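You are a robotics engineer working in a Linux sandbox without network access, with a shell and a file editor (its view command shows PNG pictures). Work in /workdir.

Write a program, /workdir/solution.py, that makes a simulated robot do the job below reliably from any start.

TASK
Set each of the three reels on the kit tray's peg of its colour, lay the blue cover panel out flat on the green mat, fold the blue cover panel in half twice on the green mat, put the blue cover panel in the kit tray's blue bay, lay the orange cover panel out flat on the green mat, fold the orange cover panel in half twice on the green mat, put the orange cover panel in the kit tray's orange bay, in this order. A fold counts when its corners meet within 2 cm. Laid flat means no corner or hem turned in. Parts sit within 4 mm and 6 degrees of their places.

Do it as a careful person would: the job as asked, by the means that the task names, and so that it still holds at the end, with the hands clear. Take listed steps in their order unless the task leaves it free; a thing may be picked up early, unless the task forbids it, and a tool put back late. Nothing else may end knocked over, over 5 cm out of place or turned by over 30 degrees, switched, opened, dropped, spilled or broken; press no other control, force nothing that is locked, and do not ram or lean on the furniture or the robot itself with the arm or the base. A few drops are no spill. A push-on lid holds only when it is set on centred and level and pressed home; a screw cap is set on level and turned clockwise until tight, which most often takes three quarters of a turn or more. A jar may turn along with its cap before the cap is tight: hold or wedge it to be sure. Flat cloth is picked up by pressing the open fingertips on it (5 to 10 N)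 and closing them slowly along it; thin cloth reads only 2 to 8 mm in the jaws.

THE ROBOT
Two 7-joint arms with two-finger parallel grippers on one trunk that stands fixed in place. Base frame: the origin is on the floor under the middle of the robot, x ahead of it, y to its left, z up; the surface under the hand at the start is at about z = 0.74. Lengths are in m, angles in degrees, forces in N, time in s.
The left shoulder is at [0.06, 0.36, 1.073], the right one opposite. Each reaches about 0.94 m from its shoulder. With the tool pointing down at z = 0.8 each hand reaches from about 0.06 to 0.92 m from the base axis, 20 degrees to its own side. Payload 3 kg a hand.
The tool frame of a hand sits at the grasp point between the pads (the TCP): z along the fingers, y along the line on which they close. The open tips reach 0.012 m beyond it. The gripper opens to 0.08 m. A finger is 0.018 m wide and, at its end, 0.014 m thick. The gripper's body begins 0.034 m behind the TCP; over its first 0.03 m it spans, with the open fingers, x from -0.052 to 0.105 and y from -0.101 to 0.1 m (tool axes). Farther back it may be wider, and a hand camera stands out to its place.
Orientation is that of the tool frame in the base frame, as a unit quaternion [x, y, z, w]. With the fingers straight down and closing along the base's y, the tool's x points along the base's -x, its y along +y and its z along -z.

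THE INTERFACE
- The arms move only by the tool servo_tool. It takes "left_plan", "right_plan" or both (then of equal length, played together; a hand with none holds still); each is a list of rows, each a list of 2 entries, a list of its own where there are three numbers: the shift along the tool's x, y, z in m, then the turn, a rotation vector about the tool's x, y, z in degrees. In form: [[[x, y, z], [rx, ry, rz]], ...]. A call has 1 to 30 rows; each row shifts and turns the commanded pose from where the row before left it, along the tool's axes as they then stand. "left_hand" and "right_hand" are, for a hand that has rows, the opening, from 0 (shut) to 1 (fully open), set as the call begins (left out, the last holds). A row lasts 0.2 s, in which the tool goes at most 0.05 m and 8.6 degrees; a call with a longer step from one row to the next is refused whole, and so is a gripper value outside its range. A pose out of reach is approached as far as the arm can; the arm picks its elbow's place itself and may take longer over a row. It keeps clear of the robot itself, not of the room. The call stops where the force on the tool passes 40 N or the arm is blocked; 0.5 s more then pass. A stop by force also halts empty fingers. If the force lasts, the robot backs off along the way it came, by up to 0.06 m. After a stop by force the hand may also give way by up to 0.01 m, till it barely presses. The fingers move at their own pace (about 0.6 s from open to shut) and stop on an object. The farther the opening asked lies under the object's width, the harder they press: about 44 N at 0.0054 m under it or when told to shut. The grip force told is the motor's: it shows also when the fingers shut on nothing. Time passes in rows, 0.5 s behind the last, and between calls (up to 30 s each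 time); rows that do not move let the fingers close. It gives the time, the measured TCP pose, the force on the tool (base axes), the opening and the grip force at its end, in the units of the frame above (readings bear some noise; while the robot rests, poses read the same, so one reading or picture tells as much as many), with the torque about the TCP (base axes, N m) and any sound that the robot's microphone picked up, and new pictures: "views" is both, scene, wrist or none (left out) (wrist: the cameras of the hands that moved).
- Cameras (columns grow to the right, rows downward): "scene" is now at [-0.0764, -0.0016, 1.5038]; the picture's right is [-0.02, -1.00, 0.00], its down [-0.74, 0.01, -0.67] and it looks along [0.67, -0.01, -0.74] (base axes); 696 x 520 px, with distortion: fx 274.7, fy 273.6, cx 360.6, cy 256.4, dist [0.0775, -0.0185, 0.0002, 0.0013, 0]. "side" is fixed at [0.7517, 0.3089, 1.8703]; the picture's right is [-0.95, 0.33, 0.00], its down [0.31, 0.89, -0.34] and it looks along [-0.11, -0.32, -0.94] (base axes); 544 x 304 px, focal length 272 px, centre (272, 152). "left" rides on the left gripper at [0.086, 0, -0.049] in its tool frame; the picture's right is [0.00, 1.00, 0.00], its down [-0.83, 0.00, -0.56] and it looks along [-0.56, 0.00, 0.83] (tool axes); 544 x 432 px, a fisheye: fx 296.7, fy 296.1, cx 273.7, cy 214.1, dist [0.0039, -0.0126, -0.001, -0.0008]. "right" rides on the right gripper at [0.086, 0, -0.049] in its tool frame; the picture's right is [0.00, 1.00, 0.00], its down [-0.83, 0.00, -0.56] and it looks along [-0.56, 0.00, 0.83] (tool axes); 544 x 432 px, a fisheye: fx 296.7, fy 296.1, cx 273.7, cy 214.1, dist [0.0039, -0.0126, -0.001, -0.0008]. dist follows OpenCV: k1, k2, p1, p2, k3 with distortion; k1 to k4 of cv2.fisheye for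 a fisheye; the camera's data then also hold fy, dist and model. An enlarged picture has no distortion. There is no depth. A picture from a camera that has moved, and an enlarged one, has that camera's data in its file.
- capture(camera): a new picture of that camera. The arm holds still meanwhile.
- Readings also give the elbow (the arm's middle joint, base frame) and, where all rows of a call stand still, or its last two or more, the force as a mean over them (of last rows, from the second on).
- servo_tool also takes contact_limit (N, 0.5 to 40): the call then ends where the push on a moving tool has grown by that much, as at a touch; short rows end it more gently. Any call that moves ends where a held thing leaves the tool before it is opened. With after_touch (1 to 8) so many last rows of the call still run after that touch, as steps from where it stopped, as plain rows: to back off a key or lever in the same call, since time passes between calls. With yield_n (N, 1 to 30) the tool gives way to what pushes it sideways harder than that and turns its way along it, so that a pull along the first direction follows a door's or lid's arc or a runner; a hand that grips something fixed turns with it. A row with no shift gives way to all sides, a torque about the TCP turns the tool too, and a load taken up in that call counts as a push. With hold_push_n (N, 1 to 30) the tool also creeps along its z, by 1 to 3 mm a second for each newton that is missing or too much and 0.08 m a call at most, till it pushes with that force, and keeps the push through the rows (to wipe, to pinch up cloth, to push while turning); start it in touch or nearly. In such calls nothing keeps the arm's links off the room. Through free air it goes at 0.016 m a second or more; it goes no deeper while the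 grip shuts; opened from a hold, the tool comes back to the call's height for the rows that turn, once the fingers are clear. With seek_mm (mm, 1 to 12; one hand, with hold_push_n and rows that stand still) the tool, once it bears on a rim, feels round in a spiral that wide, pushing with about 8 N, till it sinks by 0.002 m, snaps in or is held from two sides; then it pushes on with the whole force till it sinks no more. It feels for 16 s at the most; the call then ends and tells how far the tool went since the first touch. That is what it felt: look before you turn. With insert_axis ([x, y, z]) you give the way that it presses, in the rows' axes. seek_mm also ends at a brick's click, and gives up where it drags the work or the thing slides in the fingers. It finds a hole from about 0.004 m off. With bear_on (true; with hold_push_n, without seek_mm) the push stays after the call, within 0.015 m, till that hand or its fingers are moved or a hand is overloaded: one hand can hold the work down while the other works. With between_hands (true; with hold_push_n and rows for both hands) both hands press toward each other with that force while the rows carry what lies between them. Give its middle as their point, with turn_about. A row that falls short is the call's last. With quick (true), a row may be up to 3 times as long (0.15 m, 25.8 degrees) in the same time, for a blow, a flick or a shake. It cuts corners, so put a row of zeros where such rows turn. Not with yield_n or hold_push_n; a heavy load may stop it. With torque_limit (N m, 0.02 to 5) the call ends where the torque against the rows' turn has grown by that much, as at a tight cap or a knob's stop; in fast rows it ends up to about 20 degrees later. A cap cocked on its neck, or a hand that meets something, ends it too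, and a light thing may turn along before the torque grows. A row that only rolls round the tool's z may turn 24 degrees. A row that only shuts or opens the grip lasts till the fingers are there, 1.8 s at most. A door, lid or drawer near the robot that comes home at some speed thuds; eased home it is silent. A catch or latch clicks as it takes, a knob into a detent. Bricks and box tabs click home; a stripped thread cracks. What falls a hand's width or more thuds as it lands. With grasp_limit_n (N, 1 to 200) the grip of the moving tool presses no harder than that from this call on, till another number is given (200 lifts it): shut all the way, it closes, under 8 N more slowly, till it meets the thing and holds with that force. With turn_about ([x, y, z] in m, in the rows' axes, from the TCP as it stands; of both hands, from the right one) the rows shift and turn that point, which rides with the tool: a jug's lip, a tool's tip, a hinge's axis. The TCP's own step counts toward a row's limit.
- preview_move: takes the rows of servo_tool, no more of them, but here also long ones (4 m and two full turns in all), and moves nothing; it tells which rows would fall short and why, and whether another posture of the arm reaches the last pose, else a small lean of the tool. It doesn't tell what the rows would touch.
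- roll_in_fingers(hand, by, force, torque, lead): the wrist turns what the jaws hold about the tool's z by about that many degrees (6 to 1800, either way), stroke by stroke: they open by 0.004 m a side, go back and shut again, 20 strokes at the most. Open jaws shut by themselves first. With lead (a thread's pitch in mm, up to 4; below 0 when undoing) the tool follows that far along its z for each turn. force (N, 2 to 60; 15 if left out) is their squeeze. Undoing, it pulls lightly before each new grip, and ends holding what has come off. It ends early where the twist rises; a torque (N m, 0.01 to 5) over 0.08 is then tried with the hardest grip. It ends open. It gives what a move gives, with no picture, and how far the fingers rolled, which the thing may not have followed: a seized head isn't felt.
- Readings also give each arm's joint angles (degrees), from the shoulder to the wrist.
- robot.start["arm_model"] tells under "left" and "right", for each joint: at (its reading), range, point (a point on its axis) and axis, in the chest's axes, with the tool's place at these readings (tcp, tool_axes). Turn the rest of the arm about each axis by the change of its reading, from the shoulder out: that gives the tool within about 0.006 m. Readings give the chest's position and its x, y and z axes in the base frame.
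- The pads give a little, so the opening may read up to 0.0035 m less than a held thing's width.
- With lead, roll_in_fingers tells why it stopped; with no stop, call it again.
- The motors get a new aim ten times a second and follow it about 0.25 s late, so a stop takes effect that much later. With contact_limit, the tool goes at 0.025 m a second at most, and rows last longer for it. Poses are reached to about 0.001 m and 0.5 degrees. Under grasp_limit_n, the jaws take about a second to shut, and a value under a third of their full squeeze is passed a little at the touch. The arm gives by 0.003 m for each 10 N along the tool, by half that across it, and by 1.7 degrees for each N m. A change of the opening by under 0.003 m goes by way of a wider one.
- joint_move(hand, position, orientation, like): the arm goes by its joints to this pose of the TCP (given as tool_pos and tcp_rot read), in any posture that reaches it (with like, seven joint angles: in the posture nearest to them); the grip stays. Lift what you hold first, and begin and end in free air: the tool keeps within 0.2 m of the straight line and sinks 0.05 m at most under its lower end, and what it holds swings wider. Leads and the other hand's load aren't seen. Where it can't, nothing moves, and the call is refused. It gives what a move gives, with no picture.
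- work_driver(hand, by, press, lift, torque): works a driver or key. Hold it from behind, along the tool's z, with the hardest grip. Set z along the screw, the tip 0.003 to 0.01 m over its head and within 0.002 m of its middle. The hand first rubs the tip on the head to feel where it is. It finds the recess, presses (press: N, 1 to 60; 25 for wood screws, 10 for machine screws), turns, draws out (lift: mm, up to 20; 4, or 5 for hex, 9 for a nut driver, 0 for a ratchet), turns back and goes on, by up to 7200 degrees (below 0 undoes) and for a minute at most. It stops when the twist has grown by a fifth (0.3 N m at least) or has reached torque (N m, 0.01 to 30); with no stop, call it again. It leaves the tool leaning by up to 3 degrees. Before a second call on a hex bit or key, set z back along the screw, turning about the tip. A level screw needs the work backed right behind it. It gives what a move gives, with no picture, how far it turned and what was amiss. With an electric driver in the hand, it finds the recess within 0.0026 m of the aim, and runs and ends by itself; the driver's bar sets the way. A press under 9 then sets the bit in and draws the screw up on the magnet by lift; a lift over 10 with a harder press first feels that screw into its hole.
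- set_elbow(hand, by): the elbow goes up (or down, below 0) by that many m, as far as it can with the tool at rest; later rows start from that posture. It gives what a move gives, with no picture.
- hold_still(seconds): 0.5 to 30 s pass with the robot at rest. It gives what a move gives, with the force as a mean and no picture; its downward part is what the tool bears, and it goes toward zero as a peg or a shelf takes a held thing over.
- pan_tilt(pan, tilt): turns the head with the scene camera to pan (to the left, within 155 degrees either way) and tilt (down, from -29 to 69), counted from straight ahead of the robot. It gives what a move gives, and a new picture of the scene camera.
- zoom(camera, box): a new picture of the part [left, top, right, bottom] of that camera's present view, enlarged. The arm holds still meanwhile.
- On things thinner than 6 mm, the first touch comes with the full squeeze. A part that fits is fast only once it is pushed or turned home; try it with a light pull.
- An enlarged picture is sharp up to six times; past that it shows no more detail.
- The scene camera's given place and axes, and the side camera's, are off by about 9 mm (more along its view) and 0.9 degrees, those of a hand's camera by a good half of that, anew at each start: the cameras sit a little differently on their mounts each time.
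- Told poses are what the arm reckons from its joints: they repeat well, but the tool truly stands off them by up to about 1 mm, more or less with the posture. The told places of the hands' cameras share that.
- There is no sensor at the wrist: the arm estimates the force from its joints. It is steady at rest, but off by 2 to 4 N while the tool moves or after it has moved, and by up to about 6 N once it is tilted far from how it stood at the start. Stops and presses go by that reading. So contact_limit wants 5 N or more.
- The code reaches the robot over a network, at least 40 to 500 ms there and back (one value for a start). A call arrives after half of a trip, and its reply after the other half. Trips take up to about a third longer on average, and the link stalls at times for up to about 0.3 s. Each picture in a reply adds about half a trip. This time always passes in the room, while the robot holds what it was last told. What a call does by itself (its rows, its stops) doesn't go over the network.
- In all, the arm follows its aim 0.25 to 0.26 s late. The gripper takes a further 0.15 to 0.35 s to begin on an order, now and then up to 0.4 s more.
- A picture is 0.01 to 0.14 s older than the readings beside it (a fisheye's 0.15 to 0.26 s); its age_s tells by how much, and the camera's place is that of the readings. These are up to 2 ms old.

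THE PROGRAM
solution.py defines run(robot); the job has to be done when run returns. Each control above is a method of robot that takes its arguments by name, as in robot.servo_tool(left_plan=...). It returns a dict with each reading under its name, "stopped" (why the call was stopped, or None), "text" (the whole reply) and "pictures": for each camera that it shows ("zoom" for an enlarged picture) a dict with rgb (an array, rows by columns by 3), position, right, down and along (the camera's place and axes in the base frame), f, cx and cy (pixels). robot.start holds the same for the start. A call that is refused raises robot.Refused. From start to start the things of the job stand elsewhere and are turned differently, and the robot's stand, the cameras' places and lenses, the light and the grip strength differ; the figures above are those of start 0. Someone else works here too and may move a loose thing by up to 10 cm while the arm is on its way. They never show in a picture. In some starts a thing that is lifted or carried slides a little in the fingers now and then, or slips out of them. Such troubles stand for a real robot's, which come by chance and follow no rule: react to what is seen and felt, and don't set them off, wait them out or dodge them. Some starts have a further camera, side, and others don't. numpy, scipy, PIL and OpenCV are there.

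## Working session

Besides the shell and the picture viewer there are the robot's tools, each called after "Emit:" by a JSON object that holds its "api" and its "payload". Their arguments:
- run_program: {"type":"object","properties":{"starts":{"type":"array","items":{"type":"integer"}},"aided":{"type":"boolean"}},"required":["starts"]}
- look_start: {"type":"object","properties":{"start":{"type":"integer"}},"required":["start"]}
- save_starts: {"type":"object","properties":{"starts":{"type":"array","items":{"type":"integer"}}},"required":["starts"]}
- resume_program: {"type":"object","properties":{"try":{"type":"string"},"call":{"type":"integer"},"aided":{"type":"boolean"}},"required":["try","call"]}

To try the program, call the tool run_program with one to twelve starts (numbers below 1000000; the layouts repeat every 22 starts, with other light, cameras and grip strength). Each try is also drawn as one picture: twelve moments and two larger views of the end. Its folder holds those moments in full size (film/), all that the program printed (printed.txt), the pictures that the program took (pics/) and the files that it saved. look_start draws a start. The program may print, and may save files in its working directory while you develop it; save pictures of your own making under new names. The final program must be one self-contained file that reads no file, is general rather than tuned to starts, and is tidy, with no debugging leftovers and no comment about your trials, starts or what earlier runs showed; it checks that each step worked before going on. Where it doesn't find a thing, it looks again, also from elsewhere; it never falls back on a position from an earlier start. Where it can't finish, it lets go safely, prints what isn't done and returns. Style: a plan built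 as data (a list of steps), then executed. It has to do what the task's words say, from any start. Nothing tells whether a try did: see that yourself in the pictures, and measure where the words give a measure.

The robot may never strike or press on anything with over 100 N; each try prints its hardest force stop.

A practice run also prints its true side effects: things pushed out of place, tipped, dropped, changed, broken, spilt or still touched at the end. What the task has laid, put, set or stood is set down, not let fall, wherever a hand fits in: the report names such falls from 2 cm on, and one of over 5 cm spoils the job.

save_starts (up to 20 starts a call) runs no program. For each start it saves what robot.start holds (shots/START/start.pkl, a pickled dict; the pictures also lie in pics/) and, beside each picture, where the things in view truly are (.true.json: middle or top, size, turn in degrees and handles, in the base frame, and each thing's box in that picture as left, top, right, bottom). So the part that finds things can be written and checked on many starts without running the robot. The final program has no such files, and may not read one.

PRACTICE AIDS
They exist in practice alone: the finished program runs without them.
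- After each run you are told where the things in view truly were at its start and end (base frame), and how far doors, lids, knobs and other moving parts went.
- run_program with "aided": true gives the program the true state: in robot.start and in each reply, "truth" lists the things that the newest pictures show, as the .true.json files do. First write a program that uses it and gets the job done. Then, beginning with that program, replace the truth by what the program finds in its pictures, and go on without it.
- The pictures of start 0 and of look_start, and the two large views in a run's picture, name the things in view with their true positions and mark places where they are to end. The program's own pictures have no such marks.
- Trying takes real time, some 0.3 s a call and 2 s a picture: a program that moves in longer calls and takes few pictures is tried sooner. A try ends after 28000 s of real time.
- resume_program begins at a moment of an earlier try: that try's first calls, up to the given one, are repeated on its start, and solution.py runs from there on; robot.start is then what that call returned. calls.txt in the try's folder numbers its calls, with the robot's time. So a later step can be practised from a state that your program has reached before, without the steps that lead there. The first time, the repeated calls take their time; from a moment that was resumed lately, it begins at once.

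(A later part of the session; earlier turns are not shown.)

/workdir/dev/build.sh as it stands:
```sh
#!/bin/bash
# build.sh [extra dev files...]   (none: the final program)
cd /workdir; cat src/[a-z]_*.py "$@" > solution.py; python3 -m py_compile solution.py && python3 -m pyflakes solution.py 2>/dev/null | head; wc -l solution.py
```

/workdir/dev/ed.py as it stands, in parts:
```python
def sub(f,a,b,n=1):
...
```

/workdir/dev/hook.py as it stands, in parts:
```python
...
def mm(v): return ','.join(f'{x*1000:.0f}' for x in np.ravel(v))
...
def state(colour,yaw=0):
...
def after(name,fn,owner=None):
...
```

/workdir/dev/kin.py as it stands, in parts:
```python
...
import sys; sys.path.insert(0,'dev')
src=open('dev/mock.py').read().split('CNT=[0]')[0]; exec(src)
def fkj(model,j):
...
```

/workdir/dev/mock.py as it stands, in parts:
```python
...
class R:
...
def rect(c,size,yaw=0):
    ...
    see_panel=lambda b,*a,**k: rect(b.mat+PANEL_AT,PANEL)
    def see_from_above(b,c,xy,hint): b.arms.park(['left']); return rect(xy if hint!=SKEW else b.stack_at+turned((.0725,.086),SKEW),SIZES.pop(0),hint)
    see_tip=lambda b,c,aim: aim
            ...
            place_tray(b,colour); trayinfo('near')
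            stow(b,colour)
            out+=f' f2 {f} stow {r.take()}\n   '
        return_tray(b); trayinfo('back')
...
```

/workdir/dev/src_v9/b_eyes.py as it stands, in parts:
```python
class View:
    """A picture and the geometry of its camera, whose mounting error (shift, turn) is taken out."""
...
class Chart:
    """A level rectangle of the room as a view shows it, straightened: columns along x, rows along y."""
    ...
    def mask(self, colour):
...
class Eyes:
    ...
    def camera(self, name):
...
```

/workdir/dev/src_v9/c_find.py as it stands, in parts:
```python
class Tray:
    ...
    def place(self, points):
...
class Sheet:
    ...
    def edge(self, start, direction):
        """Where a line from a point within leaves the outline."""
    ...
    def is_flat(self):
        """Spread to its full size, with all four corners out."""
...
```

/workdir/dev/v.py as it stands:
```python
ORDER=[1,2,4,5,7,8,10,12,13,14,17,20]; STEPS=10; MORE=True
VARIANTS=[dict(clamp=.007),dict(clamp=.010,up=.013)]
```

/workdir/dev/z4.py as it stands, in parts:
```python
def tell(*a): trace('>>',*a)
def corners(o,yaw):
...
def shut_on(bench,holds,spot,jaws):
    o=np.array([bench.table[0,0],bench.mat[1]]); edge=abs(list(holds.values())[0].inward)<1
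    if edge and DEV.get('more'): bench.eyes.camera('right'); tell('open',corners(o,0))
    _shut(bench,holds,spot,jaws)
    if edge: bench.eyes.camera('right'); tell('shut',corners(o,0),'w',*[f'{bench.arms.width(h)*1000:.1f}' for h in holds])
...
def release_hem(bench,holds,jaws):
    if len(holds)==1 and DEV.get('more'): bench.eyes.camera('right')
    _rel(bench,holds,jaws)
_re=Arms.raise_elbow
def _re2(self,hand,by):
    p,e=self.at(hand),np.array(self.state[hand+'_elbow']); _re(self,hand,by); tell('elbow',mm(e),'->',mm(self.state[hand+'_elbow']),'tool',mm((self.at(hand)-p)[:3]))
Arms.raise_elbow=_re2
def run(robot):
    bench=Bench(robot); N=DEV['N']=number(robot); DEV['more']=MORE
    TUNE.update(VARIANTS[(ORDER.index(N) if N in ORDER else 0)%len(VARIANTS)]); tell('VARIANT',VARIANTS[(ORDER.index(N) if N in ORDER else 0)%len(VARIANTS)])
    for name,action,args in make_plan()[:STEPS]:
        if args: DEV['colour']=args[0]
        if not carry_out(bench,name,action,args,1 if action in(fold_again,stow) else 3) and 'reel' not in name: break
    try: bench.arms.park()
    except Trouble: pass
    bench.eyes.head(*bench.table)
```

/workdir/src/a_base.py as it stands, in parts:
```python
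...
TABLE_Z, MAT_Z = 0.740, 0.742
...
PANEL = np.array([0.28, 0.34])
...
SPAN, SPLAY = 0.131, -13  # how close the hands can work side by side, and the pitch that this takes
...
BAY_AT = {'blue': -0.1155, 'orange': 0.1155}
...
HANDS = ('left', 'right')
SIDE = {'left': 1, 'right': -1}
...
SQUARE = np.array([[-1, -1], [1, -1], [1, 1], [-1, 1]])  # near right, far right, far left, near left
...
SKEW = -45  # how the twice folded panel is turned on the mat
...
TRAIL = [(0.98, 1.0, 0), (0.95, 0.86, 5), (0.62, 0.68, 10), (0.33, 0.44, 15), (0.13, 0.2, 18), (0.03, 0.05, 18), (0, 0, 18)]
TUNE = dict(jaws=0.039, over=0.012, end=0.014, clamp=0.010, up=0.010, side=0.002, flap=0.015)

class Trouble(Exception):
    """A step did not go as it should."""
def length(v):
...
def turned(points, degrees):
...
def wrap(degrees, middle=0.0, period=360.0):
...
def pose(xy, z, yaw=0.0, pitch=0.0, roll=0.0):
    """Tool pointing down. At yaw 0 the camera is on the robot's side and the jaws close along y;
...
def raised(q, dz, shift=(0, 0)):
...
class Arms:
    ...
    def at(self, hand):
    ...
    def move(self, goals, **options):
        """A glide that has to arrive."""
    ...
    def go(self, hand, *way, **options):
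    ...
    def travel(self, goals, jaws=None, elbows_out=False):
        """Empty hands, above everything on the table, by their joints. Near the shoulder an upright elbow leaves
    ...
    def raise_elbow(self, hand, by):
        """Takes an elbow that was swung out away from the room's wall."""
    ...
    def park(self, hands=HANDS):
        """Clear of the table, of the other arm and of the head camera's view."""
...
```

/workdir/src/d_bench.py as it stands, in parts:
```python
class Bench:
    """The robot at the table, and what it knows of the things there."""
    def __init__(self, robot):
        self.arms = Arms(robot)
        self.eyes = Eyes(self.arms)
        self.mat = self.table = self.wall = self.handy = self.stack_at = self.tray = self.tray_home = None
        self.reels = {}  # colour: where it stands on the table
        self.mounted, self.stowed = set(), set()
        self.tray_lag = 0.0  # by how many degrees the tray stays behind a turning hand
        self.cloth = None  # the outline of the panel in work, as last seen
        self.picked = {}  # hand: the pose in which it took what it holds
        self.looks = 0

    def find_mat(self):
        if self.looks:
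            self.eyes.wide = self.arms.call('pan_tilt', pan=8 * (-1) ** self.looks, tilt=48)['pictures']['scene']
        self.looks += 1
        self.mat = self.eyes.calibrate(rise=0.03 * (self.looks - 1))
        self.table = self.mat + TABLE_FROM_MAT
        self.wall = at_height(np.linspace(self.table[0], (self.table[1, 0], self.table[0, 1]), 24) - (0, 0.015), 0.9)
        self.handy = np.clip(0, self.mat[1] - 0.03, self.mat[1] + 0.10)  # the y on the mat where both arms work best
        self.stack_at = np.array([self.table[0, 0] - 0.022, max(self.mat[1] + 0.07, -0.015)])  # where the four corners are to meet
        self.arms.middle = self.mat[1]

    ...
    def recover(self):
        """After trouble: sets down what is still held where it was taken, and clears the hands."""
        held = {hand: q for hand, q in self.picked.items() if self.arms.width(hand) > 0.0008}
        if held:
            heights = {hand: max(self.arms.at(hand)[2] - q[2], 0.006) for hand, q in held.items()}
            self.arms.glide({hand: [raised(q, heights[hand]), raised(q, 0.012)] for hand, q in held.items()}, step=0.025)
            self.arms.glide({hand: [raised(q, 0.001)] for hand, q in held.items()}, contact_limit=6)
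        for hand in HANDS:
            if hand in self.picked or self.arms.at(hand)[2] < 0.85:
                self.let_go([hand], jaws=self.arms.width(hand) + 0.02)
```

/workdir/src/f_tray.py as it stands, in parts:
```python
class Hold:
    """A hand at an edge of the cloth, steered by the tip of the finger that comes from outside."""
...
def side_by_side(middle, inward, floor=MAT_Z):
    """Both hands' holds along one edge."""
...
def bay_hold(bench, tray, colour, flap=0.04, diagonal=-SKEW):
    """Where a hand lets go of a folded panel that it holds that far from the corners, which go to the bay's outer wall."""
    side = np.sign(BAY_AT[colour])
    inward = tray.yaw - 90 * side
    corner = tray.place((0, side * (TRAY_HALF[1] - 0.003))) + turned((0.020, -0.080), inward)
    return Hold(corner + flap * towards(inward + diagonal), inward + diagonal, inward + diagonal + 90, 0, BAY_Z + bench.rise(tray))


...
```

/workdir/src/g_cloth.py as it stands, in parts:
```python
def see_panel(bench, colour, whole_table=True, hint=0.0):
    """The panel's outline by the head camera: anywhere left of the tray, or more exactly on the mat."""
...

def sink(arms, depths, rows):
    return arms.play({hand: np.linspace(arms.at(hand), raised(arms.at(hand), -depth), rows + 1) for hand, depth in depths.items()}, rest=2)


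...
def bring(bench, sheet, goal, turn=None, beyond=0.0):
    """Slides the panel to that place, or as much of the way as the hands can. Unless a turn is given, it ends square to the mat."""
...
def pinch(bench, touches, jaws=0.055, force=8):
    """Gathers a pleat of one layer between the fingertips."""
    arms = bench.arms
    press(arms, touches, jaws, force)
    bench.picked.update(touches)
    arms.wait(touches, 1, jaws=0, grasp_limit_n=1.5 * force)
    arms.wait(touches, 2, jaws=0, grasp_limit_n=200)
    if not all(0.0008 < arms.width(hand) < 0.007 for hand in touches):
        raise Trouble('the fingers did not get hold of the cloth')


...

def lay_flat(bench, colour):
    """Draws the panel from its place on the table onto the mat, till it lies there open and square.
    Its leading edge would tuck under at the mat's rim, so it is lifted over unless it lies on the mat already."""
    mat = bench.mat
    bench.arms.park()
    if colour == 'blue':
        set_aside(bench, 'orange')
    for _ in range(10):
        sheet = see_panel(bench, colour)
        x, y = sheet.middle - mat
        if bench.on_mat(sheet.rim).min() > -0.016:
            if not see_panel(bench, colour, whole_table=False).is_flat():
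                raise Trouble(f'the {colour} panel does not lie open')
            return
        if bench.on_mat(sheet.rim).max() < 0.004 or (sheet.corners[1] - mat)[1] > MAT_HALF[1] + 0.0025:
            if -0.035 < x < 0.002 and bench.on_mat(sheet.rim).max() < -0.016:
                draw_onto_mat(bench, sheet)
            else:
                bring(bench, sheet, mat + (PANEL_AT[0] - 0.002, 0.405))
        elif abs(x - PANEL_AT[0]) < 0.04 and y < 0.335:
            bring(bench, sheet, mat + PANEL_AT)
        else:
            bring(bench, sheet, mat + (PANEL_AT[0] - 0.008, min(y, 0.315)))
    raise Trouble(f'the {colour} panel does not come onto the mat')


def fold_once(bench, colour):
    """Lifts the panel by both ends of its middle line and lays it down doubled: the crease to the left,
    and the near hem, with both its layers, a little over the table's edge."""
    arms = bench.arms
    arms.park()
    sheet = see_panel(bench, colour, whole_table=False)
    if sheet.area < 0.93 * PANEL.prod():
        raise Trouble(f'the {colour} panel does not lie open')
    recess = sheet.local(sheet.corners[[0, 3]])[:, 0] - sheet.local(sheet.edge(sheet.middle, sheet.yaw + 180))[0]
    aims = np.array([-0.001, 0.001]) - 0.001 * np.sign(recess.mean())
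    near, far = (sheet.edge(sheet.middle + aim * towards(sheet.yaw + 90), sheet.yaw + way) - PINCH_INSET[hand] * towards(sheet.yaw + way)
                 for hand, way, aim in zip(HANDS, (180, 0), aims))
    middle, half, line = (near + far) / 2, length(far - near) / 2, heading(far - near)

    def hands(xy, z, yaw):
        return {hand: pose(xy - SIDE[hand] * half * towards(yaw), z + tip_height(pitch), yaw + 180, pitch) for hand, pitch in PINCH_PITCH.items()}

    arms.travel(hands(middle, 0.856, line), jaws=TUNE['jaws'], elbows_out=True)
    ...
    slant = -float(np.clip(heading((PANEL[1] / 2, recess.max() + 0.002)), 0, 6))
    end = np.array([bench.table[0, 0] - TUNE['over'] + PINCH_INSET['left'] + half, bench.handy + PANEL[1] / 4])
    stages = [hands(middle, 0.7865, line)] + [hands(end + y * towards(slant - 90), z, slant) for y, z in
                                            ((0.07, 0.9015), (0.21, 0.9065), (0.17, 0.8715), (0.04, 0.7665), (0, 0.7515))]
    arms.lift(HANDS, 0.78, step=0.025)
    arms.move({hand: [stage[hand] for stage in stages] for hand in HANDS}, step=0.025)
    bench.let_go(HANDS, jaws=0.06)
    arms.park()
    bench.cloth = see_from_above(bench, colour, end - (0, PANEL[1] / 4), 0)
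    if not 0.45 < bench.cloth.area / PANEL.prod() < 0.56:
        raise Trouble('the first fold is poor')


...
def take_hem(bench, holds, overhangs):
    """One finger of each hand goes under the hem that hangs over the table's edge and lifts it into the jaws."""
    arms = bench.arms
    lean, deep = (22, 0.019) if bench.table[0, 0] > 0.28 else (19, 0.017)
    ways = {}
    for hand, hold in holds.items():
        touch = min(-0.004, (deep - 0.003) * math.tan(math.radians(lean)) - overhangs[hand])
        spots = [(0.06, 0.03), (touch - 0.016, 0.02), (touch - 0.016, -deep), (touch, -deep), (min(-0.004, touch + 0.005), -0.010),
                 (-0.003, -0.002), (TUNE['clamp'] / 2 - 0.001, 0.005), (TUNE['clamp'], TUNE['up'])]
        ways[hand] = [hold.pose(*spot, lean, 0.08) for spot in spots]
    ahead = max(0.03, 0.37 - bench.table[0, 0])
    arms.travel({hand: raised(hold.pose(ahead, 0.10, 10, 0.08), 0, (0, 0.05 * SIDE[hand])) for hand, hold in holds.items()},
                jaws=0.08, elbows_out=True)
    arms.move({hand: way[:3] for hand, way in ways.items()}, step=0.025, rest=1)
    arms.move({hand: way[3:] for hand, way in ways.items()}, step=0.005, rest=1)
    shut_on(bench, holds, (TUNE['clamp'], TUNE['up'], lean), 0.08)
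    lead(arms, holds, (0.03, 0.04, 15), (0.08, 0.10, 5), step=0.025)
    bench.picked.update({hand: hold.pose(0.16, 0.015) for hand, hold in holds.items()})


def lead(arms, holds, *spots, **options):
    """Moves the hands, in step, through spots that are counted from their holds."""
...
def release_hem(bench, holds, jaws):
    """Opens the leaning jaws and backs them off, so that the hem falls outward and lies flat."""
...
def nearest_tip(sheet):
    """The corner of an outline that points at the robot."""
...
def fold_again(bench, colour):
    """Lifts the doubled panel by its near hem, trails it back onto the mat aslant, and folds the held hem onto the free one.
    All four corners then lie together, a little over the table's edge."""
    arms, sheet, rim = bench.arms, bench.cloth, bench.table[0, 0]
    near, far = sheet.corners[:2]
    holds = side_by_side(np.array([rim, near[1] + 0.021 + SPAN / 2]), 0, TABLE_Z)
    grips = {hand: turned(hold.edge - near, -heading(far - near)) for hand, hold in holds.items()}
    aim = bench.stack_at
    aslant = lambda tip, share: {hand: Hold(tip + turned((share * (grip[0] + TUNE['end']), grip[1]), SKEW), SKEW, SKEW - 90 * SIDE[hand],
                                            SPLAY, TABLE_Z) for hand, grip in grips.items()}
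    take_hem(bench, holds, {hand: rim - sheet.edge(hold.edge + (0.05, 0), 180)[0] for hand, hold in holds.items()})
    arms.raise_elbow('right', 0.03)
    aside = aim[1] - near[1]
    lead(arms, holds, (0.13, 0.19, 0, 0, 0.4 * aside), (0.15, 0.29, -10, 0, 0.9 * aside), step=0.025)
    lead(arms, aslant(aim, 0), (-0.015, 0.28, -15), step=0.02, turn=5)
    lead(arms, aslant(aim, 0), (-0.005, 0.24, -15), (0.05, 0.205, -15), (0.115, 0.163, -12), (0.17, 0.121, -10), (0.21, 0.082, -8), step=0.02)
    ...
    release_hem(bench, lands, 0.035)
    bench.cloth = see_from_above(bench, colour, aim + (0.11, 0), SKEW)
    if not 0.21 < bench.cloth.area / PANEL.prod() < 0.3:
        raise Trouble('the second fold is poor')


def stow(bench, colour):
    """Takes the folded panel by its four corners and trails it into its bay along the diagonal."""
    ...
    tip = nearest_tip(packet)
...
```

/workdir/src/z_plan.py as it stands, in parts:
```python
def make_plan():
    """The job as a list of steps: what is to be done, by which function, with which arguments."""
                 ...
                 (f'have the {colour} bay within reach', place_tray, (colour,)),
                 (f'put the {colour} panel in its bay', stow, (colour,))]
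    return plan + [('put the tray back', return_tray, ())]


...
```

```bash
cd /workdir && sed -n '128,146p' runs/081_start2/calls.txt | cut -c1-220; ls runs/081_start2/film runs/081_start2/pics | tr '\n' ' '; sed -n '/^\[130/,/^\[143/p' runs/081_start2/trace.txt | cut -c1-330
```

```text
128 205.1 s servo_tool
129 208.6 s joint_move
130 211.8 s joint_move
131 214.8 s servo_tool
132 218.1 s servo_tool
133 218.2 s capture
134 219.2 s servo_tool
135 220.8 s servo_tool
136 221.7 s servo_tool
137 223.2 s servo_tool
138 224.2 s servo_tool
139 224.2 s capture
140 228.0 s servo_tool
141 229.2 s set_elbow
142 230.8 s servo_tool
143 232.2 s servo_tool
144 239.0 s servo_tool
145 240.0 s servo_tool
146 241.1 s servo_tool
runs/081_start2/film: 00_0s.png 01_11s.png 02_35s.png 03_54s.png 04_72s.png 05_92s.png 06_106s.png 07_129s.png 08_153s.png 09_181s.png 10_215s.png 11_251s.png  runs/081_start2/pics: 000_left.json 000_left.png 000_right.json 000_right.png 000_scene.json 000_scene.png 000_side.json 000_side.png 004_scene.json 004_scene.png 005_zoom.json 005_zoom.png 007_left.json 007_left.png 011_right.json 011_right.png 014_right.json 014_right.png 017_zoom.json 017_zoom.png 020_right.json 020_right.png 026_right.json 026_right.png 035_right.json 035_right.png 038_zoom.json 038_zoom.png 040_right.json 040_right.png 048_zoom.json 048_zoom.png 051_right.json 051_right.png 057_right.json 057_right.png 065_right.json 065_right.png 067_zoom.json 067_zoom.png 070_right.json 070_right.png 076_right.json 076_right.png 083_right.json 083_right.png 085_zoom.json 085_zoom.png 086_zoom.json 086_zoom.png 096_zoom.json 096_zoom.png 097_zoom.json 097_zoom.png 107_zoom.json 107_zoom.png 117_zoom.json 117_zoom.png 126_zoom.json 126_zoom.png 127_zoom.json 127_zoom.png 128_zoom.json 128_zoom.png 143_left.json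 143_left.png 154_right.json 154_right.png 161_right.json 161_right.png 167_right.json 167_right.png 181_zoom.json 181_zoom.png [130 t212 w414] jm l [-77, 54, 83, 157, -90, 40, -10] [0.1991, 0.596, 1.2499] err -0,-0,-0
[133 t218 w439] >> open 2,-92,38 14,-89,49 264,-102,1 257,-98,0 top49 o0.5
[139 t224 w468] >> shut -8,-83,31 1,-89,44 250,-110,1 241,-105,0 top44 o0.48 w 2.0 2.3
[140 t228 w496] >> overhangs 12,20
[141 t229 w506] elbow right 0.03 [0.2141, -0.3391, 1.3601]
[141 t229 w506] >> elbow 257,-389,1332 -> 214,-339,1360 tool 0,0,0
[142 t231 w540] SHORT lead as far as the arm can: row 4 (row 4: joint 6 at its end (1 is at the shoulder); short by 0.017 m and 1.0 degrees) right_tool_pos: [0.37, 0.0417, 0.9262] right_tcp_rot: [0.703, -0.702, -0.074, -0.087] 
[142 t231 w540] MOVE the left hand fell short of [  0.402   0.273   1.044 -90.    -13.     10.   ]  time_s: 230.8 left_tool_pos: [0.3625, 0.1694, 0.9139] left_tcp_rot: [0.704, 0.702, -0.067, 0.09] left_ft_force: [0.6, -0.9, -1.0] left_moment: [-0.03, 0.08, -0.15] left_gripper_width: 0.002 left_grasp_force: 26.0 left_joint angles
[143 t232 w557] SHORT recover far as the arm can: row 2 (row 2: joint 5, 6 at its end (1 is at the shoulder); short by 0.019 m and 1.0 degrees) right_tool_pos: [0.3957, 0.0095, 0.9252] right_tcp_rot: [-0.701, 0.704, 0.08, 0.083] r
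```

```bash
cd /workdir && cat > dev/p2.py <<'E'


def run(robot):
    bench=Bench(robot); arms=bench.arms; bench.eyes.calibrate=lambda rise: np.array([.44,.065]); bench.find_mat(); rim=.25
    J=lambda t: print(t,*[np.round(arms.state[h+'_joint angles']).astype(int).tolist() for h in HANDS],round(arms.state['time_s'],1))
    for y,out,top in ((-.027,.016,.02),(-.045,.010,.008)):
      try:
        arms.park()
        holds=side_by_side(np.array([rim,y-0.06+0.021+SPAN/2+0.06]),0,TABLE_Z); lean,deep=19,.017; touch=-.0072
        spots=[(0.06,0.03),(touch-out,top),(touch-out,-deep),(touch,-deep),(-0.004,-0.010),(-0.003,-0.002),(.004,0.005),(.01,.013)]
        arms.travel({hand: raised(hold.pose(0.12,0.10,10,0.08),0,(0,0.05*SIDE[hand])) for hand,hold in holds.items()},jaws=0.08,elbows_out=True); J('start')
        for s in spots: arms.move({h:[hold.pose(*s,lean,.08)] for h,hold in holds.items()},step=.025); J(s)
        lead(arms,holds,(.01,.013,lean),jaws=0); J('shut')
        lead(arms,holds,(0.03,0.04,15),(0.08,0.10,5),step=.025); J('up')
        arms.raise_elbow('right',.03); J('elbow')
        lead(arms,holds,(0.13,0.19,0,0,0.065),(0.15,0.29,-10,0,0.146),step=0.025); J('aside')
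      except Trouble as t: print(t); J('trouble')
E
dev/build.sh dev/p2.py
```

```text
1331 solution.py
```

Emit:
{"api": "run_program", "payload": {"starts": [2], "aided": true}}

```text
start 2: the program ran to its end; ended at 62 s after 33 calls; force stops 0; side effects: none; picture: runs/082_start2/film.png
truly, at the start (base frame, m): kit tray middle [0.556, -0.322, 0.775], turned 68.0 degrees; orange thread reel middle [0.707, -0.012, 0.765], turned -157.0 degrees; blue thread reel middle [0.518, 0.053, 0.767], turned -137.0 degrees; elastic reel middle [0.524, -0.054, 0.759], turned 80.0 degrees; blue cover panel middle [0.36, 0.404, 0.739], its own corners [[0.219, 0.562, 0.695], [0.236, 0.224, 0.735], [0.516, 0.25, 0.744], [0.473, 0.589, 0.741]], 100% lying open; green mat top [0.44, 0.065, 0.742], turned -90.0 degrees; kit tray's blue bay top [0.663, -0.365, 0.744], turned 68.0 degrees; orange cover panel middle [0.611, 0.384, 0.741], its own corners [[0.788, 0.239, 0.74], [0.721, 0.573, 0.74], [0.443, 0.525, 0.742], [0.511, 0.191, 0.742]], 100% lying open; kit tray's orange bay top [0.449, -0.279, 0.744], turned 68.0 degrees
truly, at the end (base frame, m): kit tray middle [0.556, -0.322, 0.775], turned 68.0 degrees; orange thread reel middle [0.707, -0.012, 0.765], turned -157.0 degrees; blue thread reel middle [0.518, 0.053, 0.767], turned -137.0 degrees; elastic reel middle [0.524, -0.054, 0.759], turned 80.0 degrees; blue cover panel middle [0.36, 0.404, 0.739], its own corners [[0.219, 0.562, 0.695], [0.236, 0.224, 0.735], [0.516, 0.25, 0.744], [0.473, 0.589, 0.741]], 100% lying open; green mat top [0.44, 0.065, 0.742], turned -90.0 degrees; kit tray's blue bay top [0.663, -0.365, 0.744], turned 68.0 degrees; orange cover panel middle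 [0.611, 0.384, 0.741], its own corners [[0.788, 0.239, 0.74], [0.721, 0.573, 0.74], [0.443, 0.525, 0.742], [0.511, 0.191, 0.742]], 100% lying open; kit tray's orange bay top [0.449, -0.279, 0.744], turned 68.0 degrees
start [-77, 54, 83, 157, -90, 40, -9] [-39, 28, 68, 148, -73, 19, 1] 11.6
(0.06, 0.03) [-60, 58, 70, 160, -125, 46, 23] [-16, 36, 55, 144, -112, 28, 45] 13.2
(-0.0232, 0.02) [-58, 59, 69, 169, -132, 53, 34] [-12, 36, 60, 151, -116, 35, 58] 14.6
(-0.0232, -0.017) [-51, 62, 60, 166, -140, 55, 38] [-8, 43, 54, 148, -123, 39, 61] 15.5
(-0.0072, -0.017) [-52, 62, 60, 164, -138, 52, 36] [-9, 43, 54, 147, -123, 37, 59] 16.3
(-0.004, -0.01) [-53, 61, 62, 164, -137, 52, 35] [-10, 42, 54, 147, -122, 36, 58] 17.1
(-0.003, -0.002) [-54, 60, 64, 165, -136, 52, 35] [-10, 40, 55, 147, -120, 36, 57] 17.8
(0.004, 0.005) [-55, 59, 65, 164, -134, 50, 33] [-11, 39, 56, 148, -119, 34, 56] 18.8
(0.01, 0.013) [-57, 59, 67, 165, -132, 50, 32] [-12, 37, 56, 147, -116, 33, 53] 19.5
shut [-54, 60, 64, 168, -137, 54, 38] [-9, 40, 57, 150, -121, 37, 61] 21.0
up [45, 11, -18, 144, -140, -20, 79] [-31, 30, 70, 150, -70, 21, 10] 24.7
elbow [45, 11, -18, 144, -140, -20, 79] [-20, 18, 60, 152, -52, 10, -2] 25.9
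the left hand fell short of [  0.402   0.274   1.044 -90.    -13.     10.   ]
trouble [37, 6, -18, 138, -154, -33, 89] [-33, 26, 80, 141, -37, 29, -15] 27.3
start [-73, 54, 82, 156, -90, 40, -7] [-42, 26, 68, 150, -71, 16, -2] 44.1
(0.06, 0.03) [-55, 58, 71, 158, -123, 46, 25] [-18, 34, 55, 146, -114, 26, 46] 46.4
(-0.0172, 0.008) [-50, 60, 67, 165, -133, 54, 38] [-13, 37, 58, 152, -121, 35, 60] 48.5
(-0.0172, -0.017) [-47, 62, 61, 163, -137, 54, 39] [-10, 42, 54, 150, -125, 38, 61] 49.5
(-0.0072, -0.017) [-47, 62, 61, 162, -136, 54, 38] [-11, 42, 53, 149, -126, 37, 60] 50.2
(-0.004, -0.01) [-48, 62, 63, 162, -135, 53, 37] [-12, 40, 54, 149, -124, 35, 59] 51.0
(-0.003, -0.002) [-49, 60, 64, 163, -134, 52, 37] [-12, 39, 55, 150, -123, 35, 59] 51.8
(0.004, 0.005) [-51, 60, 66, 163, -132, 52, 36] [-13, 37, 56, 150, -122, 33, 58] 52.5
(0.01, 0.013) [-52, 59, 68, 163, -130, 51, 34] [-14, 35, 56, 149, -119, 31, 55] 53.3
shut [-48, 60, 65, 166, -135, 55, 40] [-12, 38, 58, 152, -123, 37, 62] 54.8
up [-64, 47, 83, 160, -87, 35, 5] [-34, 26, 70, 152, -69, 18, 8] 57.1
elbow [-64, 47, 83, 161, -87, 35, 6] [-22, 15, 61, 155, -47, 8, -7] 58.3
aside [-94, 71, 116, 146, -43, 82, -35] [-24, 33, 83, 116, -21, 56, -22] 61.6
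```

```bash
cd /workdir && cp -r src dev/src_v10 && python - <<'E'
exec(open('dev/ed.py').read())
sub(A,"TUNE = dict(jaws=0.039, over=0.012, end=0.014, clamp=0.010, up=0.010, side=0.002, flap=0.015)","TUNE = dict(jaws=0.039, over=0.012, end=0.010, clamp=0.010, up=0.013, side=0.006, flap=0.015, stack=0.012)")
sub(D,"np.clip(0, self.mat[1] - 0.03, self.mat[1] + 0.10)","np.clip(0, self.mat[1] - 0.05, self.mat[1] + 0.107)")
sub(D,"self.table[0, 0] - 0.022, max(self.mat[1] + 0.07, -0.015)])","self.table[0, 0] - TUNE['stack'], np.clip(self.mat[1] + 0.07, -0.015, 0.11)])")
sub(D,"""        held = {hand: q for hand""","""        self.cloth = None
        held = {hand: q for hand""")
sub(F,"turned((0.020, -0.080), inward)","turned((0.024, -0.078), inward)")
sub(G,"aims = np.array([-0.001, 0.001]) -","aims = np.array([-0.002, -0.001]) -")
sub(G,"""        spots = [(0.06, 0.03), (touch - 0.016, 0.02), (touch - 0.016, -deep),""","""        spots = [(0.05, 0.03), (touch - 0.013, 0.014), (touch - 0.013, -deep),""")
sub(G,"""    lead(arms, holds, (0.03, 0.04, 15), (0.08, 0.10, 5), step=0.025)
    bench.picked.update({hand: hold.pose(0.16, 0.015) for hand, hold in holds.items()})
""","""    lead(arms, holds, (0.03, 0.033, 10), (0.055, 0.06, 5), step=0.025)
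""")
sub(G,"""    arms, sheet, rim = bench.arms, bench.cloth, bench.table[0, 0]
    near, far = sheet.corners[:2]
""","""    arms, sheet, rim = bench.arms, see_folded(bench, colour, 1, 0), bench.table[0, 0]
    near, far = sheet.corners[:2]
""")
sub(G,"""    take_hem(bench, holds, {hand: rim - sheet.edge(hold.edge + (0.05, 0), 180)[0] for hand, hold in holds.items()})
    arms.raise_elbow('right', 0.03)
""","""    take_hem(bench, holds, {hand: rim - sheet.edge(hold.edge + (0.05, 0), 180)[0] for hand, hold in holds.items()})
    bench.picked.update({hand: hold.pose(0.16, 0.015) for hand, hold in holds.items()})
    lead(arms, holds, (0.08, 0.10, 5), step=0.025)
    arms.raise_elbow('right', 0.03)
""")
sub(G,"""    bench.cloth = see_from_above(bench, colour, end - (0, PANEL[1] / 4), 0)
    if not 0.45 < bench.cloth.area / PANEL.prod() < 0.56:
        raise Trouble('the first fold is poor')
""","""    see_folded(bench, colour, 1, 0, end - (0, PANEL[1] / 4))
""")
sub(G,"""    bench.cloth = see_from_above(bench, colour, aim + (0.11, 0), SKEW)
    if not 0.21 < bench.cloth.area / PANEL.prod() < 0.3:
        raise Trouble('the second fold is poor')
""","""    see_folded(bench, colour, 2, SKEW, aim + (0.11, 0))
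""")
sub(G,"""def sink(arms""","""def see_folded(bench, colour, folds, hint, xy=None):
    \"\"\"The outline of a panel that should be folded so many times. Looks anew if it was laid down at xy, or after trouble.\"\"\"
    if xy is None and bench.cloth is None:
        bench.arms.park()
        xy = see_panel(bench, colour, whole_table=False).middle
    if xy is not None:
        bench.cloth = see_from_above(bench, colour, xy, hint)
    if not 0.42 / folds < bench.cloth.area / PANEL.prod() < 0.52 / folds + 0.05:
        raise Trouble(f'the {colour} panel is not folded well')
    return bench.cloth


def sink(arms""")
sub(G,"""    arms = bench.arms
    lean, deep = (22""","""    arms = bench.arms
    if min(overhangs.values()) < 0.002:
        raise Trouble("the panel does not reach over the table's edge")
    lean, deep = (22""")
s=open(G).read(); s=s[:s.index('def stow(')]+'''def take_corners(bench, colour, tip):
    """Takes the four corners in the right hand. If a layer stays on the table, lays the others back on it."""
    arms, rim = bench.arms, bench.table[0, 0]
    pick = Hold(np.array([rim, tip[1]]), 0, 90, 0, TABLE_Z)
    arms.park(['left'])
    take_hem(bench, {'right': pick}, {'right': rim - tip[0]})
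    if Chart(bench.eyes.camera('right'), pick.edge + (0.004, -0.025), pick.edge + 0.025, TABLE_Z, 0.002).mask(colour).mean() > 0.4:
        back = {'right': Hold(pick.edge + (TUNE['flap'], 0), 0, 90, 0, TABLE_Z)}
        lead(arms, back, (0.008, 0.017, 16), (0, 0.011, 18), step=0.012)
        release_hem(bench, back, 0.022)
        raise Trouble('the fingers missed a layer')
    bench.picked['right'] = pick.pose(0.06, 0.015)
    return pick


def stow(bench, colour):
    """Takes the folded panel by its four corners and trails it into its bay along the diagonal."""
    arms, packet = bench.arms, see_folded(bench, colour, 2, SKEW)
    tip = nearest_tip(packet)
    flap = bench.table[0, 0] - tip[0] + TUNE['flap']
    drop, free = bay_hold(bench, bench.tray, colour, flap, -packet.yaw), length(PANEL / 2) - flap
    pick = take_corners(bench, colour, tip)
    arms.go('right', pick.pose(0.08, 0.10, 5), step=0.025)
    arms.raise_elbow('right', 0.2)
    arms.go('right', pick.pose(0.14, 0.23), pick.pose(0.14, 0.30), drop.pose(free - 0.005, 0.30), step=0.025, turn=6, rest=3)
    lead(arms, {'right': drop}, *[(along * free, up * free + 0.011, lean) for along, up, lean in TRAIL], step=0.015)
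    release_hem(bench, {'right': drop}, 0.022)
    bench.stowed.add(colour)


def check_bay(bench, colour):
    """Makes sure that the panel lies folded in its bay."""
    middle = bench.tray.place((0, BAY_AT[colour]))
    packet = see_folded(bench, colour, 2, bench.tray.yaw + 90, middle)
    if length(packet.middle - middle) > 0.04:
        raise Trouble(f'the {colour} panel is not in its bay')
'''
open(G,'w').write(s)
sub(Z,"""(f'put the {colour} panel in its bay', stow, (colour,))]""","""(f'put the {colour} panel in its bay', stow, (colour,)),
                 (f'see the {colour} panel lie folded in its bay', check_bay, (colour,))]""")
sub(G,"""            if not see_panel(bench, colour, whole_table=False).is_flat():
                raise Trouble(f'the {colour} panel does not lie open')
            return
        if bench.on_mat""","""            sheet = see_panel(bench, colour, whole_table=False)
            if sheet.is_flat():
                return
            untuck(bench, sheet)
        elif bench.on_mat""")
sub(G,"""def lay_flat(bench, colour):""",'''def untuck(bench, sheet):
    """Slides the panel sideways, away from the corner that is turned in, so that it rolls out."""
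    yaw = wrap(cv2.minAreaRect(np.float32(sheet.rim))[2], 0, 90)
    outline = turned(sheet.rim, -yaw)
    box = np.where(SQUARE > 0, outline.max(0), outline.min(0))
    side = SQUARE[np.argmax([np.linalg.norm(outline - corner, axis=1).min() for corner in box]), 1]
    bring(bench, sheet, sheet.middle - (0, (0.11 if side < 0 else 0.02) * side), 0)


def lay_flat(bench, colour):''')
# dev runner
sub('dev/z4.py',"make_plan()[:STEPS]","make_plan()[:STEPS]")
sub('dev/z4.py',"1 if action in(fold_again,stow) else 3) and 'reel' not in name: break","2 if action in(fold_again,stow) else 1 if action is check_bay else 3) and 'reel' not in name and action is not check_bay: break")
sub('dev/z4.py',"    if edge and DEV.get('more'): bench.eyes.camera('right'); tell('open',corners(o,0))","    if edge and DEV.get('more') and len(holds)==1: bench.eyes.camera('right'); tell('open',corners(o,0))")
sub('dev/z4.py',"    if len(holds)==1 and DEV.get('more'): bench.eyes.camera('right')\n","")
sub('dev/z4.py',"; tell('elbow',mm(e),'->',mm(self.state[hand+'_elbow']),'tool',mm((self.at(hand)-p)[:3]))","")
open('dev/z4.py','a').write("""
_ch=Chart.mask
def _ch2(self,colour):
    m=_ch(self,colour)
    if m.size<600: tell('left behind',f'{m.mean():.2f}')
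    return m
Chart.mask=_ch2
after('untuck',lambda r,*a: tell('untuck'))
""")
open('dev/v.py','w').write("ORDER=[0,1,2,3,4,6,9,11,15,16,18,19]; STEPS=99; MORE=True\nVARIANTS=[dict(stack=.012),dict(stack=.006)]\n")
sub('dev/mock.py',"            stow(b,colour)\n","            b.eyes.camera=lambda h: View(r.start['pictures']['right'],np.zeros(6)); stow(b,colour); check_bay(b,colour)\n")
sub('dev/mock.py',"rect(xy if hint!=SKEW","rect(xy-(0.002,0) if hint!=SKEW")
sub('dev/mock.py',"b.stack_at+turned((.0725,.086),SKEW)","b.stack_at-(.01,0)+turned((.0725,.086),SKEW)")
E
sed -n '/^def lay_flat/,/^def fold_once/p' src/g_cloth.py; python dev/mock.py 1 2 20 && dev/build.sh dev/hook.py dev/num.py dev/z4.py dev/v.py; ls runs/080_start16/my*; grep -E 'see|lifted|peel' runs/080_start16/trace.txt | cut -c1-220
```

```text
def lay_flat(bench, colour):
    """Draws the panel from its place on the table onto the mat, till it lies there open and square.
    Its leading edge would tuck under at the mat's rim, so it is lifted over unless it lies on the mat already."""
    mat = bench.mat
    bench.arms.park()
    if colour == 'blue':
        set_aside(bench, 'orange')
    for _ in range(10):
        sheet = see_panel(bench, colour)
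        x, y = sheet.middle - mat
        if bench.on_mat(sheet.rim).min() > -0.016:
            sheet = see_panel(bench, colour, whole_table=False)
            if sheet.is_flat():
                return
            untuck(bench, sheet)
        elif bench.on_mat(sheet.rim).max() < 0.004 or (sheet.corners[1] - mat)[1] > MAT_HALF[1] + 0.0025:
            if -0.035 < x < 0.002 and bench.on_mat(sheet.rim).max() < -0.016:
                draw_onto_mat(bench, sheet)
            else:
                bring(bench, sheet, mat + (PANEL_AT[0] - 0.002, 0.405))
        elif abs(x - PANEL_AT[0]) < 0.04 and y < 0.335:
            bring(bench, sheet, mat + PANEL_AT)
        else:
            bring(bench, sheet, mat + (PANEL_AT[0] - 0.008, min(y, 0.315)))
    raise Trouble(f'the {colour} panel does not come onto the mat')


def fold_once(bench, colour):
1 mat [ 44.  -13.5] tray [ 13. -23.] -99 [clear 1 [ 14 -34] 109] [near 0 [ 14 -34] 109] f2 l0.31-0.63/48 r0.26-0.44/62 stow r0.37-0.68/71
    [clear 1 [ 14 -33] -90] [near 0 [ 14 -33] -90] f2 l0.31-0.63/48 r0.26-0.44/62 stow r0.37-0.72/86
    [back 1 [ 13 -23] -99] 0.9s
2 mat [44.   6.5] tray [ 12. -39.] 68 [clear 0 [ 12 -39] 68] [near 0 [ 12 -39] 68] f2 l0.27-0.56/64 r0.30-0.52/69 stow r0.49-0.72/115
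    [clear 2 [ 13 -34] -71] [near 0 [ 13 -34] -71] f2 l0.27-0.56/64 r0.30-0.52/69 stow r0.49-0.71/88
    [back 2 [ 12 -39] 68] 0.4s
20 mat [59.   1.5] tray [ 11. -41.] 117 [clear 1 [  7 -41] 109] [near 0 [  7 -41] 109] f2 l0.37-0.70/69 r0.37-0.61/54 stow r0.52-0.76/77
    [clear 2 [  4 -36] -74] [near 0 [  4 -36] -74] f2 l0.37-0.70/69 r0.37-0.61/54 stow r0.52-0.75/84
    [back 3 [ 11 -40] 117] 0.6s
1503 solution.py
runs/080_start16/my_003_calibrate.png
runs/080_start16/my_004_calibrate.png
runs/080_start16/my_006_calibrate.png
runs/080_start16/my_009_calibrate.png
runs/080_start16/my_011_calibrate.png
runs/080_start16/my_013_overview.png
runs/080_start16/my_015_take_reel.png
runs/080_start16/my_022_overview.png
runs/080_start16/my_025_take_reel.png
runs/080_start16/my_030_mount_reel.png
runs/080_start16/my_036_mount_reel.png
runs/080_start16/my_038_overview.png
runs/080_start16/my_040_take_reel.png
runs/080_start16/my_045_mount_reel.png
runs/080_start16/my_051_mount_reel.png
runs/080_start16/my_053_overview.png
runs/080_start16/my_055_take_reel.png
runs/080_start16/my_060_mount_reel.png
runs/080_start16/my_066_mount_reel.png
runs/080_start16/my_068_overview.png
runs/080_start16/my_069_see_panel.png
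runs/080_start16/my_078_see_panel.png
runs/080_start16/my_079_see_panel.png
runs/080_start16/my_087_see_panel.png
runs/080_start16/my_104__peeled.png
runs/080_start16/my_111_see_panel.png
runs/080_start16/my_112_see_panel.png
runs/080_start16/my_113_see_panel.png
runs/080_start16/my_114_see_panel.png
runs/080_start16/my_115_see_panel.png
runs/080_start16/my_116_see_panel.png
runs/080_start16/my_117_see_panel.png
runs/080_start16/my_118_see_panel.png
runs/080_start16/my_119_run.png
[69 t121 w213] see orange @151,256 yaw -5.2 size 296,347 area 0.990 diag 432,445 | F open 1.0 281,71,-2 302,412,-2 21,437,0 1,97,0 top2
[78 t141 w264] see orange @293,310 yaw -6.2 size 297,347 area 0.993 diag 431,446 | F open 1.0 420,123,-2 445,464,-2 164,491,-1 140,152,0 top2
[79 t141 w266] see blue @-77,371 yaw 1.8 size 293,346 area 0.955 diag 437,403 | F open 1.0 -218,537,-20 -206,196,-6 75,202,-2 58,543,-1 top1
[87 t159 w298] see blue @-13,406 yaw -0.4 size 296,349 area 0.996 diag 437,447 | F open 1.0 -156,575,-2 -149,234,-2 133,232,-2 125,573,-1 top0
[104 t185 w350] peel r:-12,247,15 y-0 r0.75 F-0 w2.2 | 335,148,-2 -5,128,-2 -4,-141,-2 337,-134,-1
[110 t201 w402] lifted
[111 t201 w404] see blue @-14,-6 yaw 14.4 size 307,353 area 0.956 diag 434,409 | F open 0.96 -167,159,0 -142,-182,0 87,-83,8 113,168,2 top23
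[112 t201 w407] see blue @-14,9 yaw 8.2 size 306,353 area 0.954 diag 435,410 | F open 0.96 -167,159,0 -142,-182,0 87,-83,8 113,168,2 top23
[113 t201 w409] see orange @293,310 yaw -6.0 size 297,347 area 0.993 diag 431,446 | F open 1.0 420,123,-2 445,464,-2 164,491,-1 140,152,0 top2
[114 t201 w411] see blue @-14,-6 yaw 14.4 size 307,353 area 0.956 diag 435,409 | F open 0.96 -167,159,0 -142,-182,0 87,-83,8 113,168,2 top23
[115 t201 w413] see blue @-14,9 yaw 8.2 size 306,353 area 0.954 diag 435,410 | F open 0.96 -167,159,0 -142,-182,0 87,-83,8 113,168,2 top23
[116 t201 w415] see orange @293,310 yaw -6.0 size 297,347 area 0.993 diag 431,446 | F open 1.0 420,123,-2 445,464,-2 164,491,-1 140,152,0 top2
[117 t201 w417] see blue @-14,-6 yaw 14.4 size 307,353 area 0.956 diag 435,409 | F open 0.96 -167,159,0 -142,-182,0 87,-83,8 113,168,2 top23
[118 t201 w419] see blue @-14,9 yaw 8.2 size 306,353 area 0.954 diag 435,410 | F open 0.96 -167,159,0 -142,-182,0 87,-83,8 113,168,2 top23
```

```bash
cd /workdir && rm -f dev/s.png; python dev/sheet.py dev/s.png 3 620 runs/080_start16/my_087_see_panel.png runs/080_start16/my_104__peeled.png runs/080_start16/my_112_see_panel.png; grep -h -B2 -A1 'lifted' runs/08[01]_start*/trace.txt runs/07[89]_start*/trace.txt | grep -E 'peel r|peel l' | cut -d']' -f2 | cut -c1-120 | head -50
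```

```text
 peel r:-12,247,15 y-0 r0.75 F-0 w2.2 | 335,148,-2 -5,128,-2 -4,-141,-2 337,-134,-1
 peel r:1,259,16 y-0 r0.69 F1 w1.5 | -8,-143,-1 334,-138,-2 333,145,-1 -7,130,5
 peel r:1,248,15 y0 r0.76 F0 w1.9 | 336,145,-2 -6,130,-2 -6,-139,-2 335,-136,-1
 peel r:3,259,16 y-0 r0.76 F0 w1.6 | -9,-142,-1 332,-137,-2 333,146,-1 -7,131,9
 peel r:2,251,16 y-3 r0.76 F3 w1.7 | -6,-136,-1 336,-129,-2 334,154,-1 -7,137,-1
 peel r:2,255,16 y0 r0.75 F-1 w1.5 | -15,-142,-2 327,-137,-2 326,145,-1 -15,127,-2
 peel r:0,247,16 y-1 r0.69 F0 w2.0 | 337,145,-2 -4,131,-2 -4,-140,-2 336,-136,0
 peel r:-0,256,16 y-0 r0.76 F-0 w1.8 | -17,-137,-2 325,-136,-2 326,146,-1 -14,132,-2
 peel r:1,247,16 y-1 r0.76 F-1 w1.9 | 334,151,-2 -6,133,-2 -4,-138,-2 337,-131,-1
 peel r:-3,252,15 y-2 r0.69 F1 w2.0 | 337,150,-2 -4,138,-2 -5,-132,-2 334,-132,0
```

View /workdir/dev/s.png

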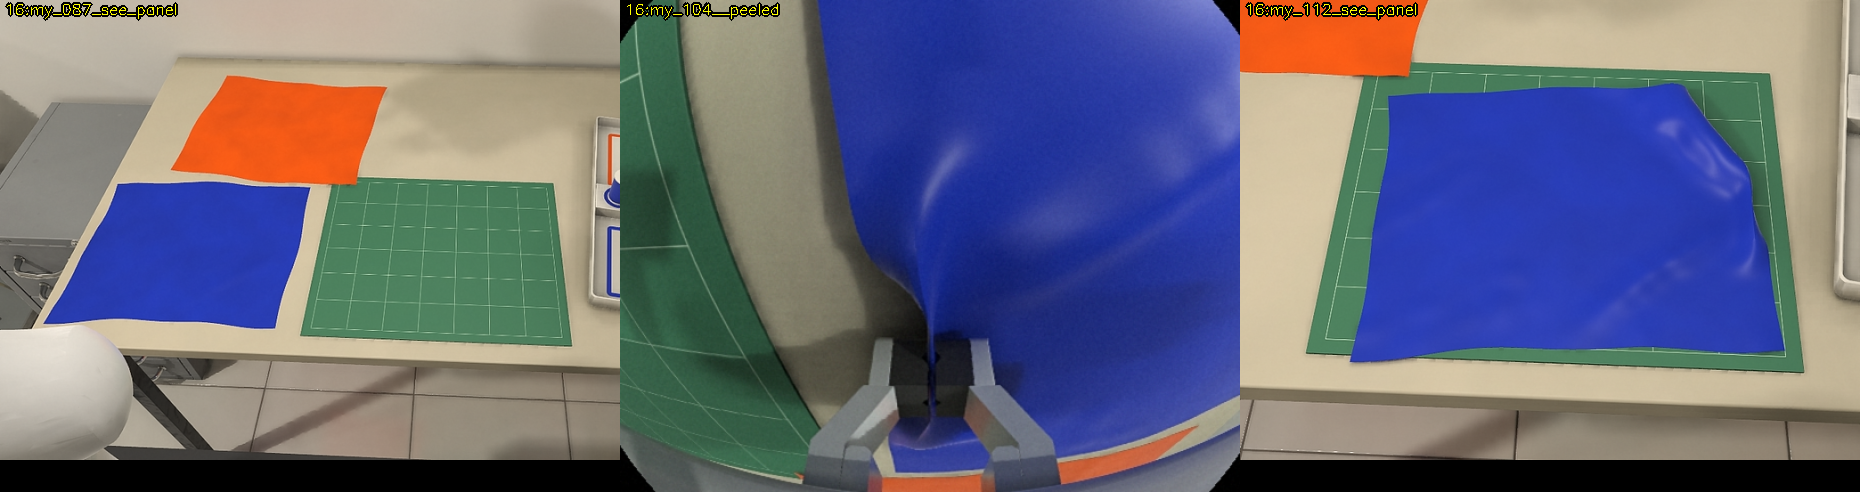

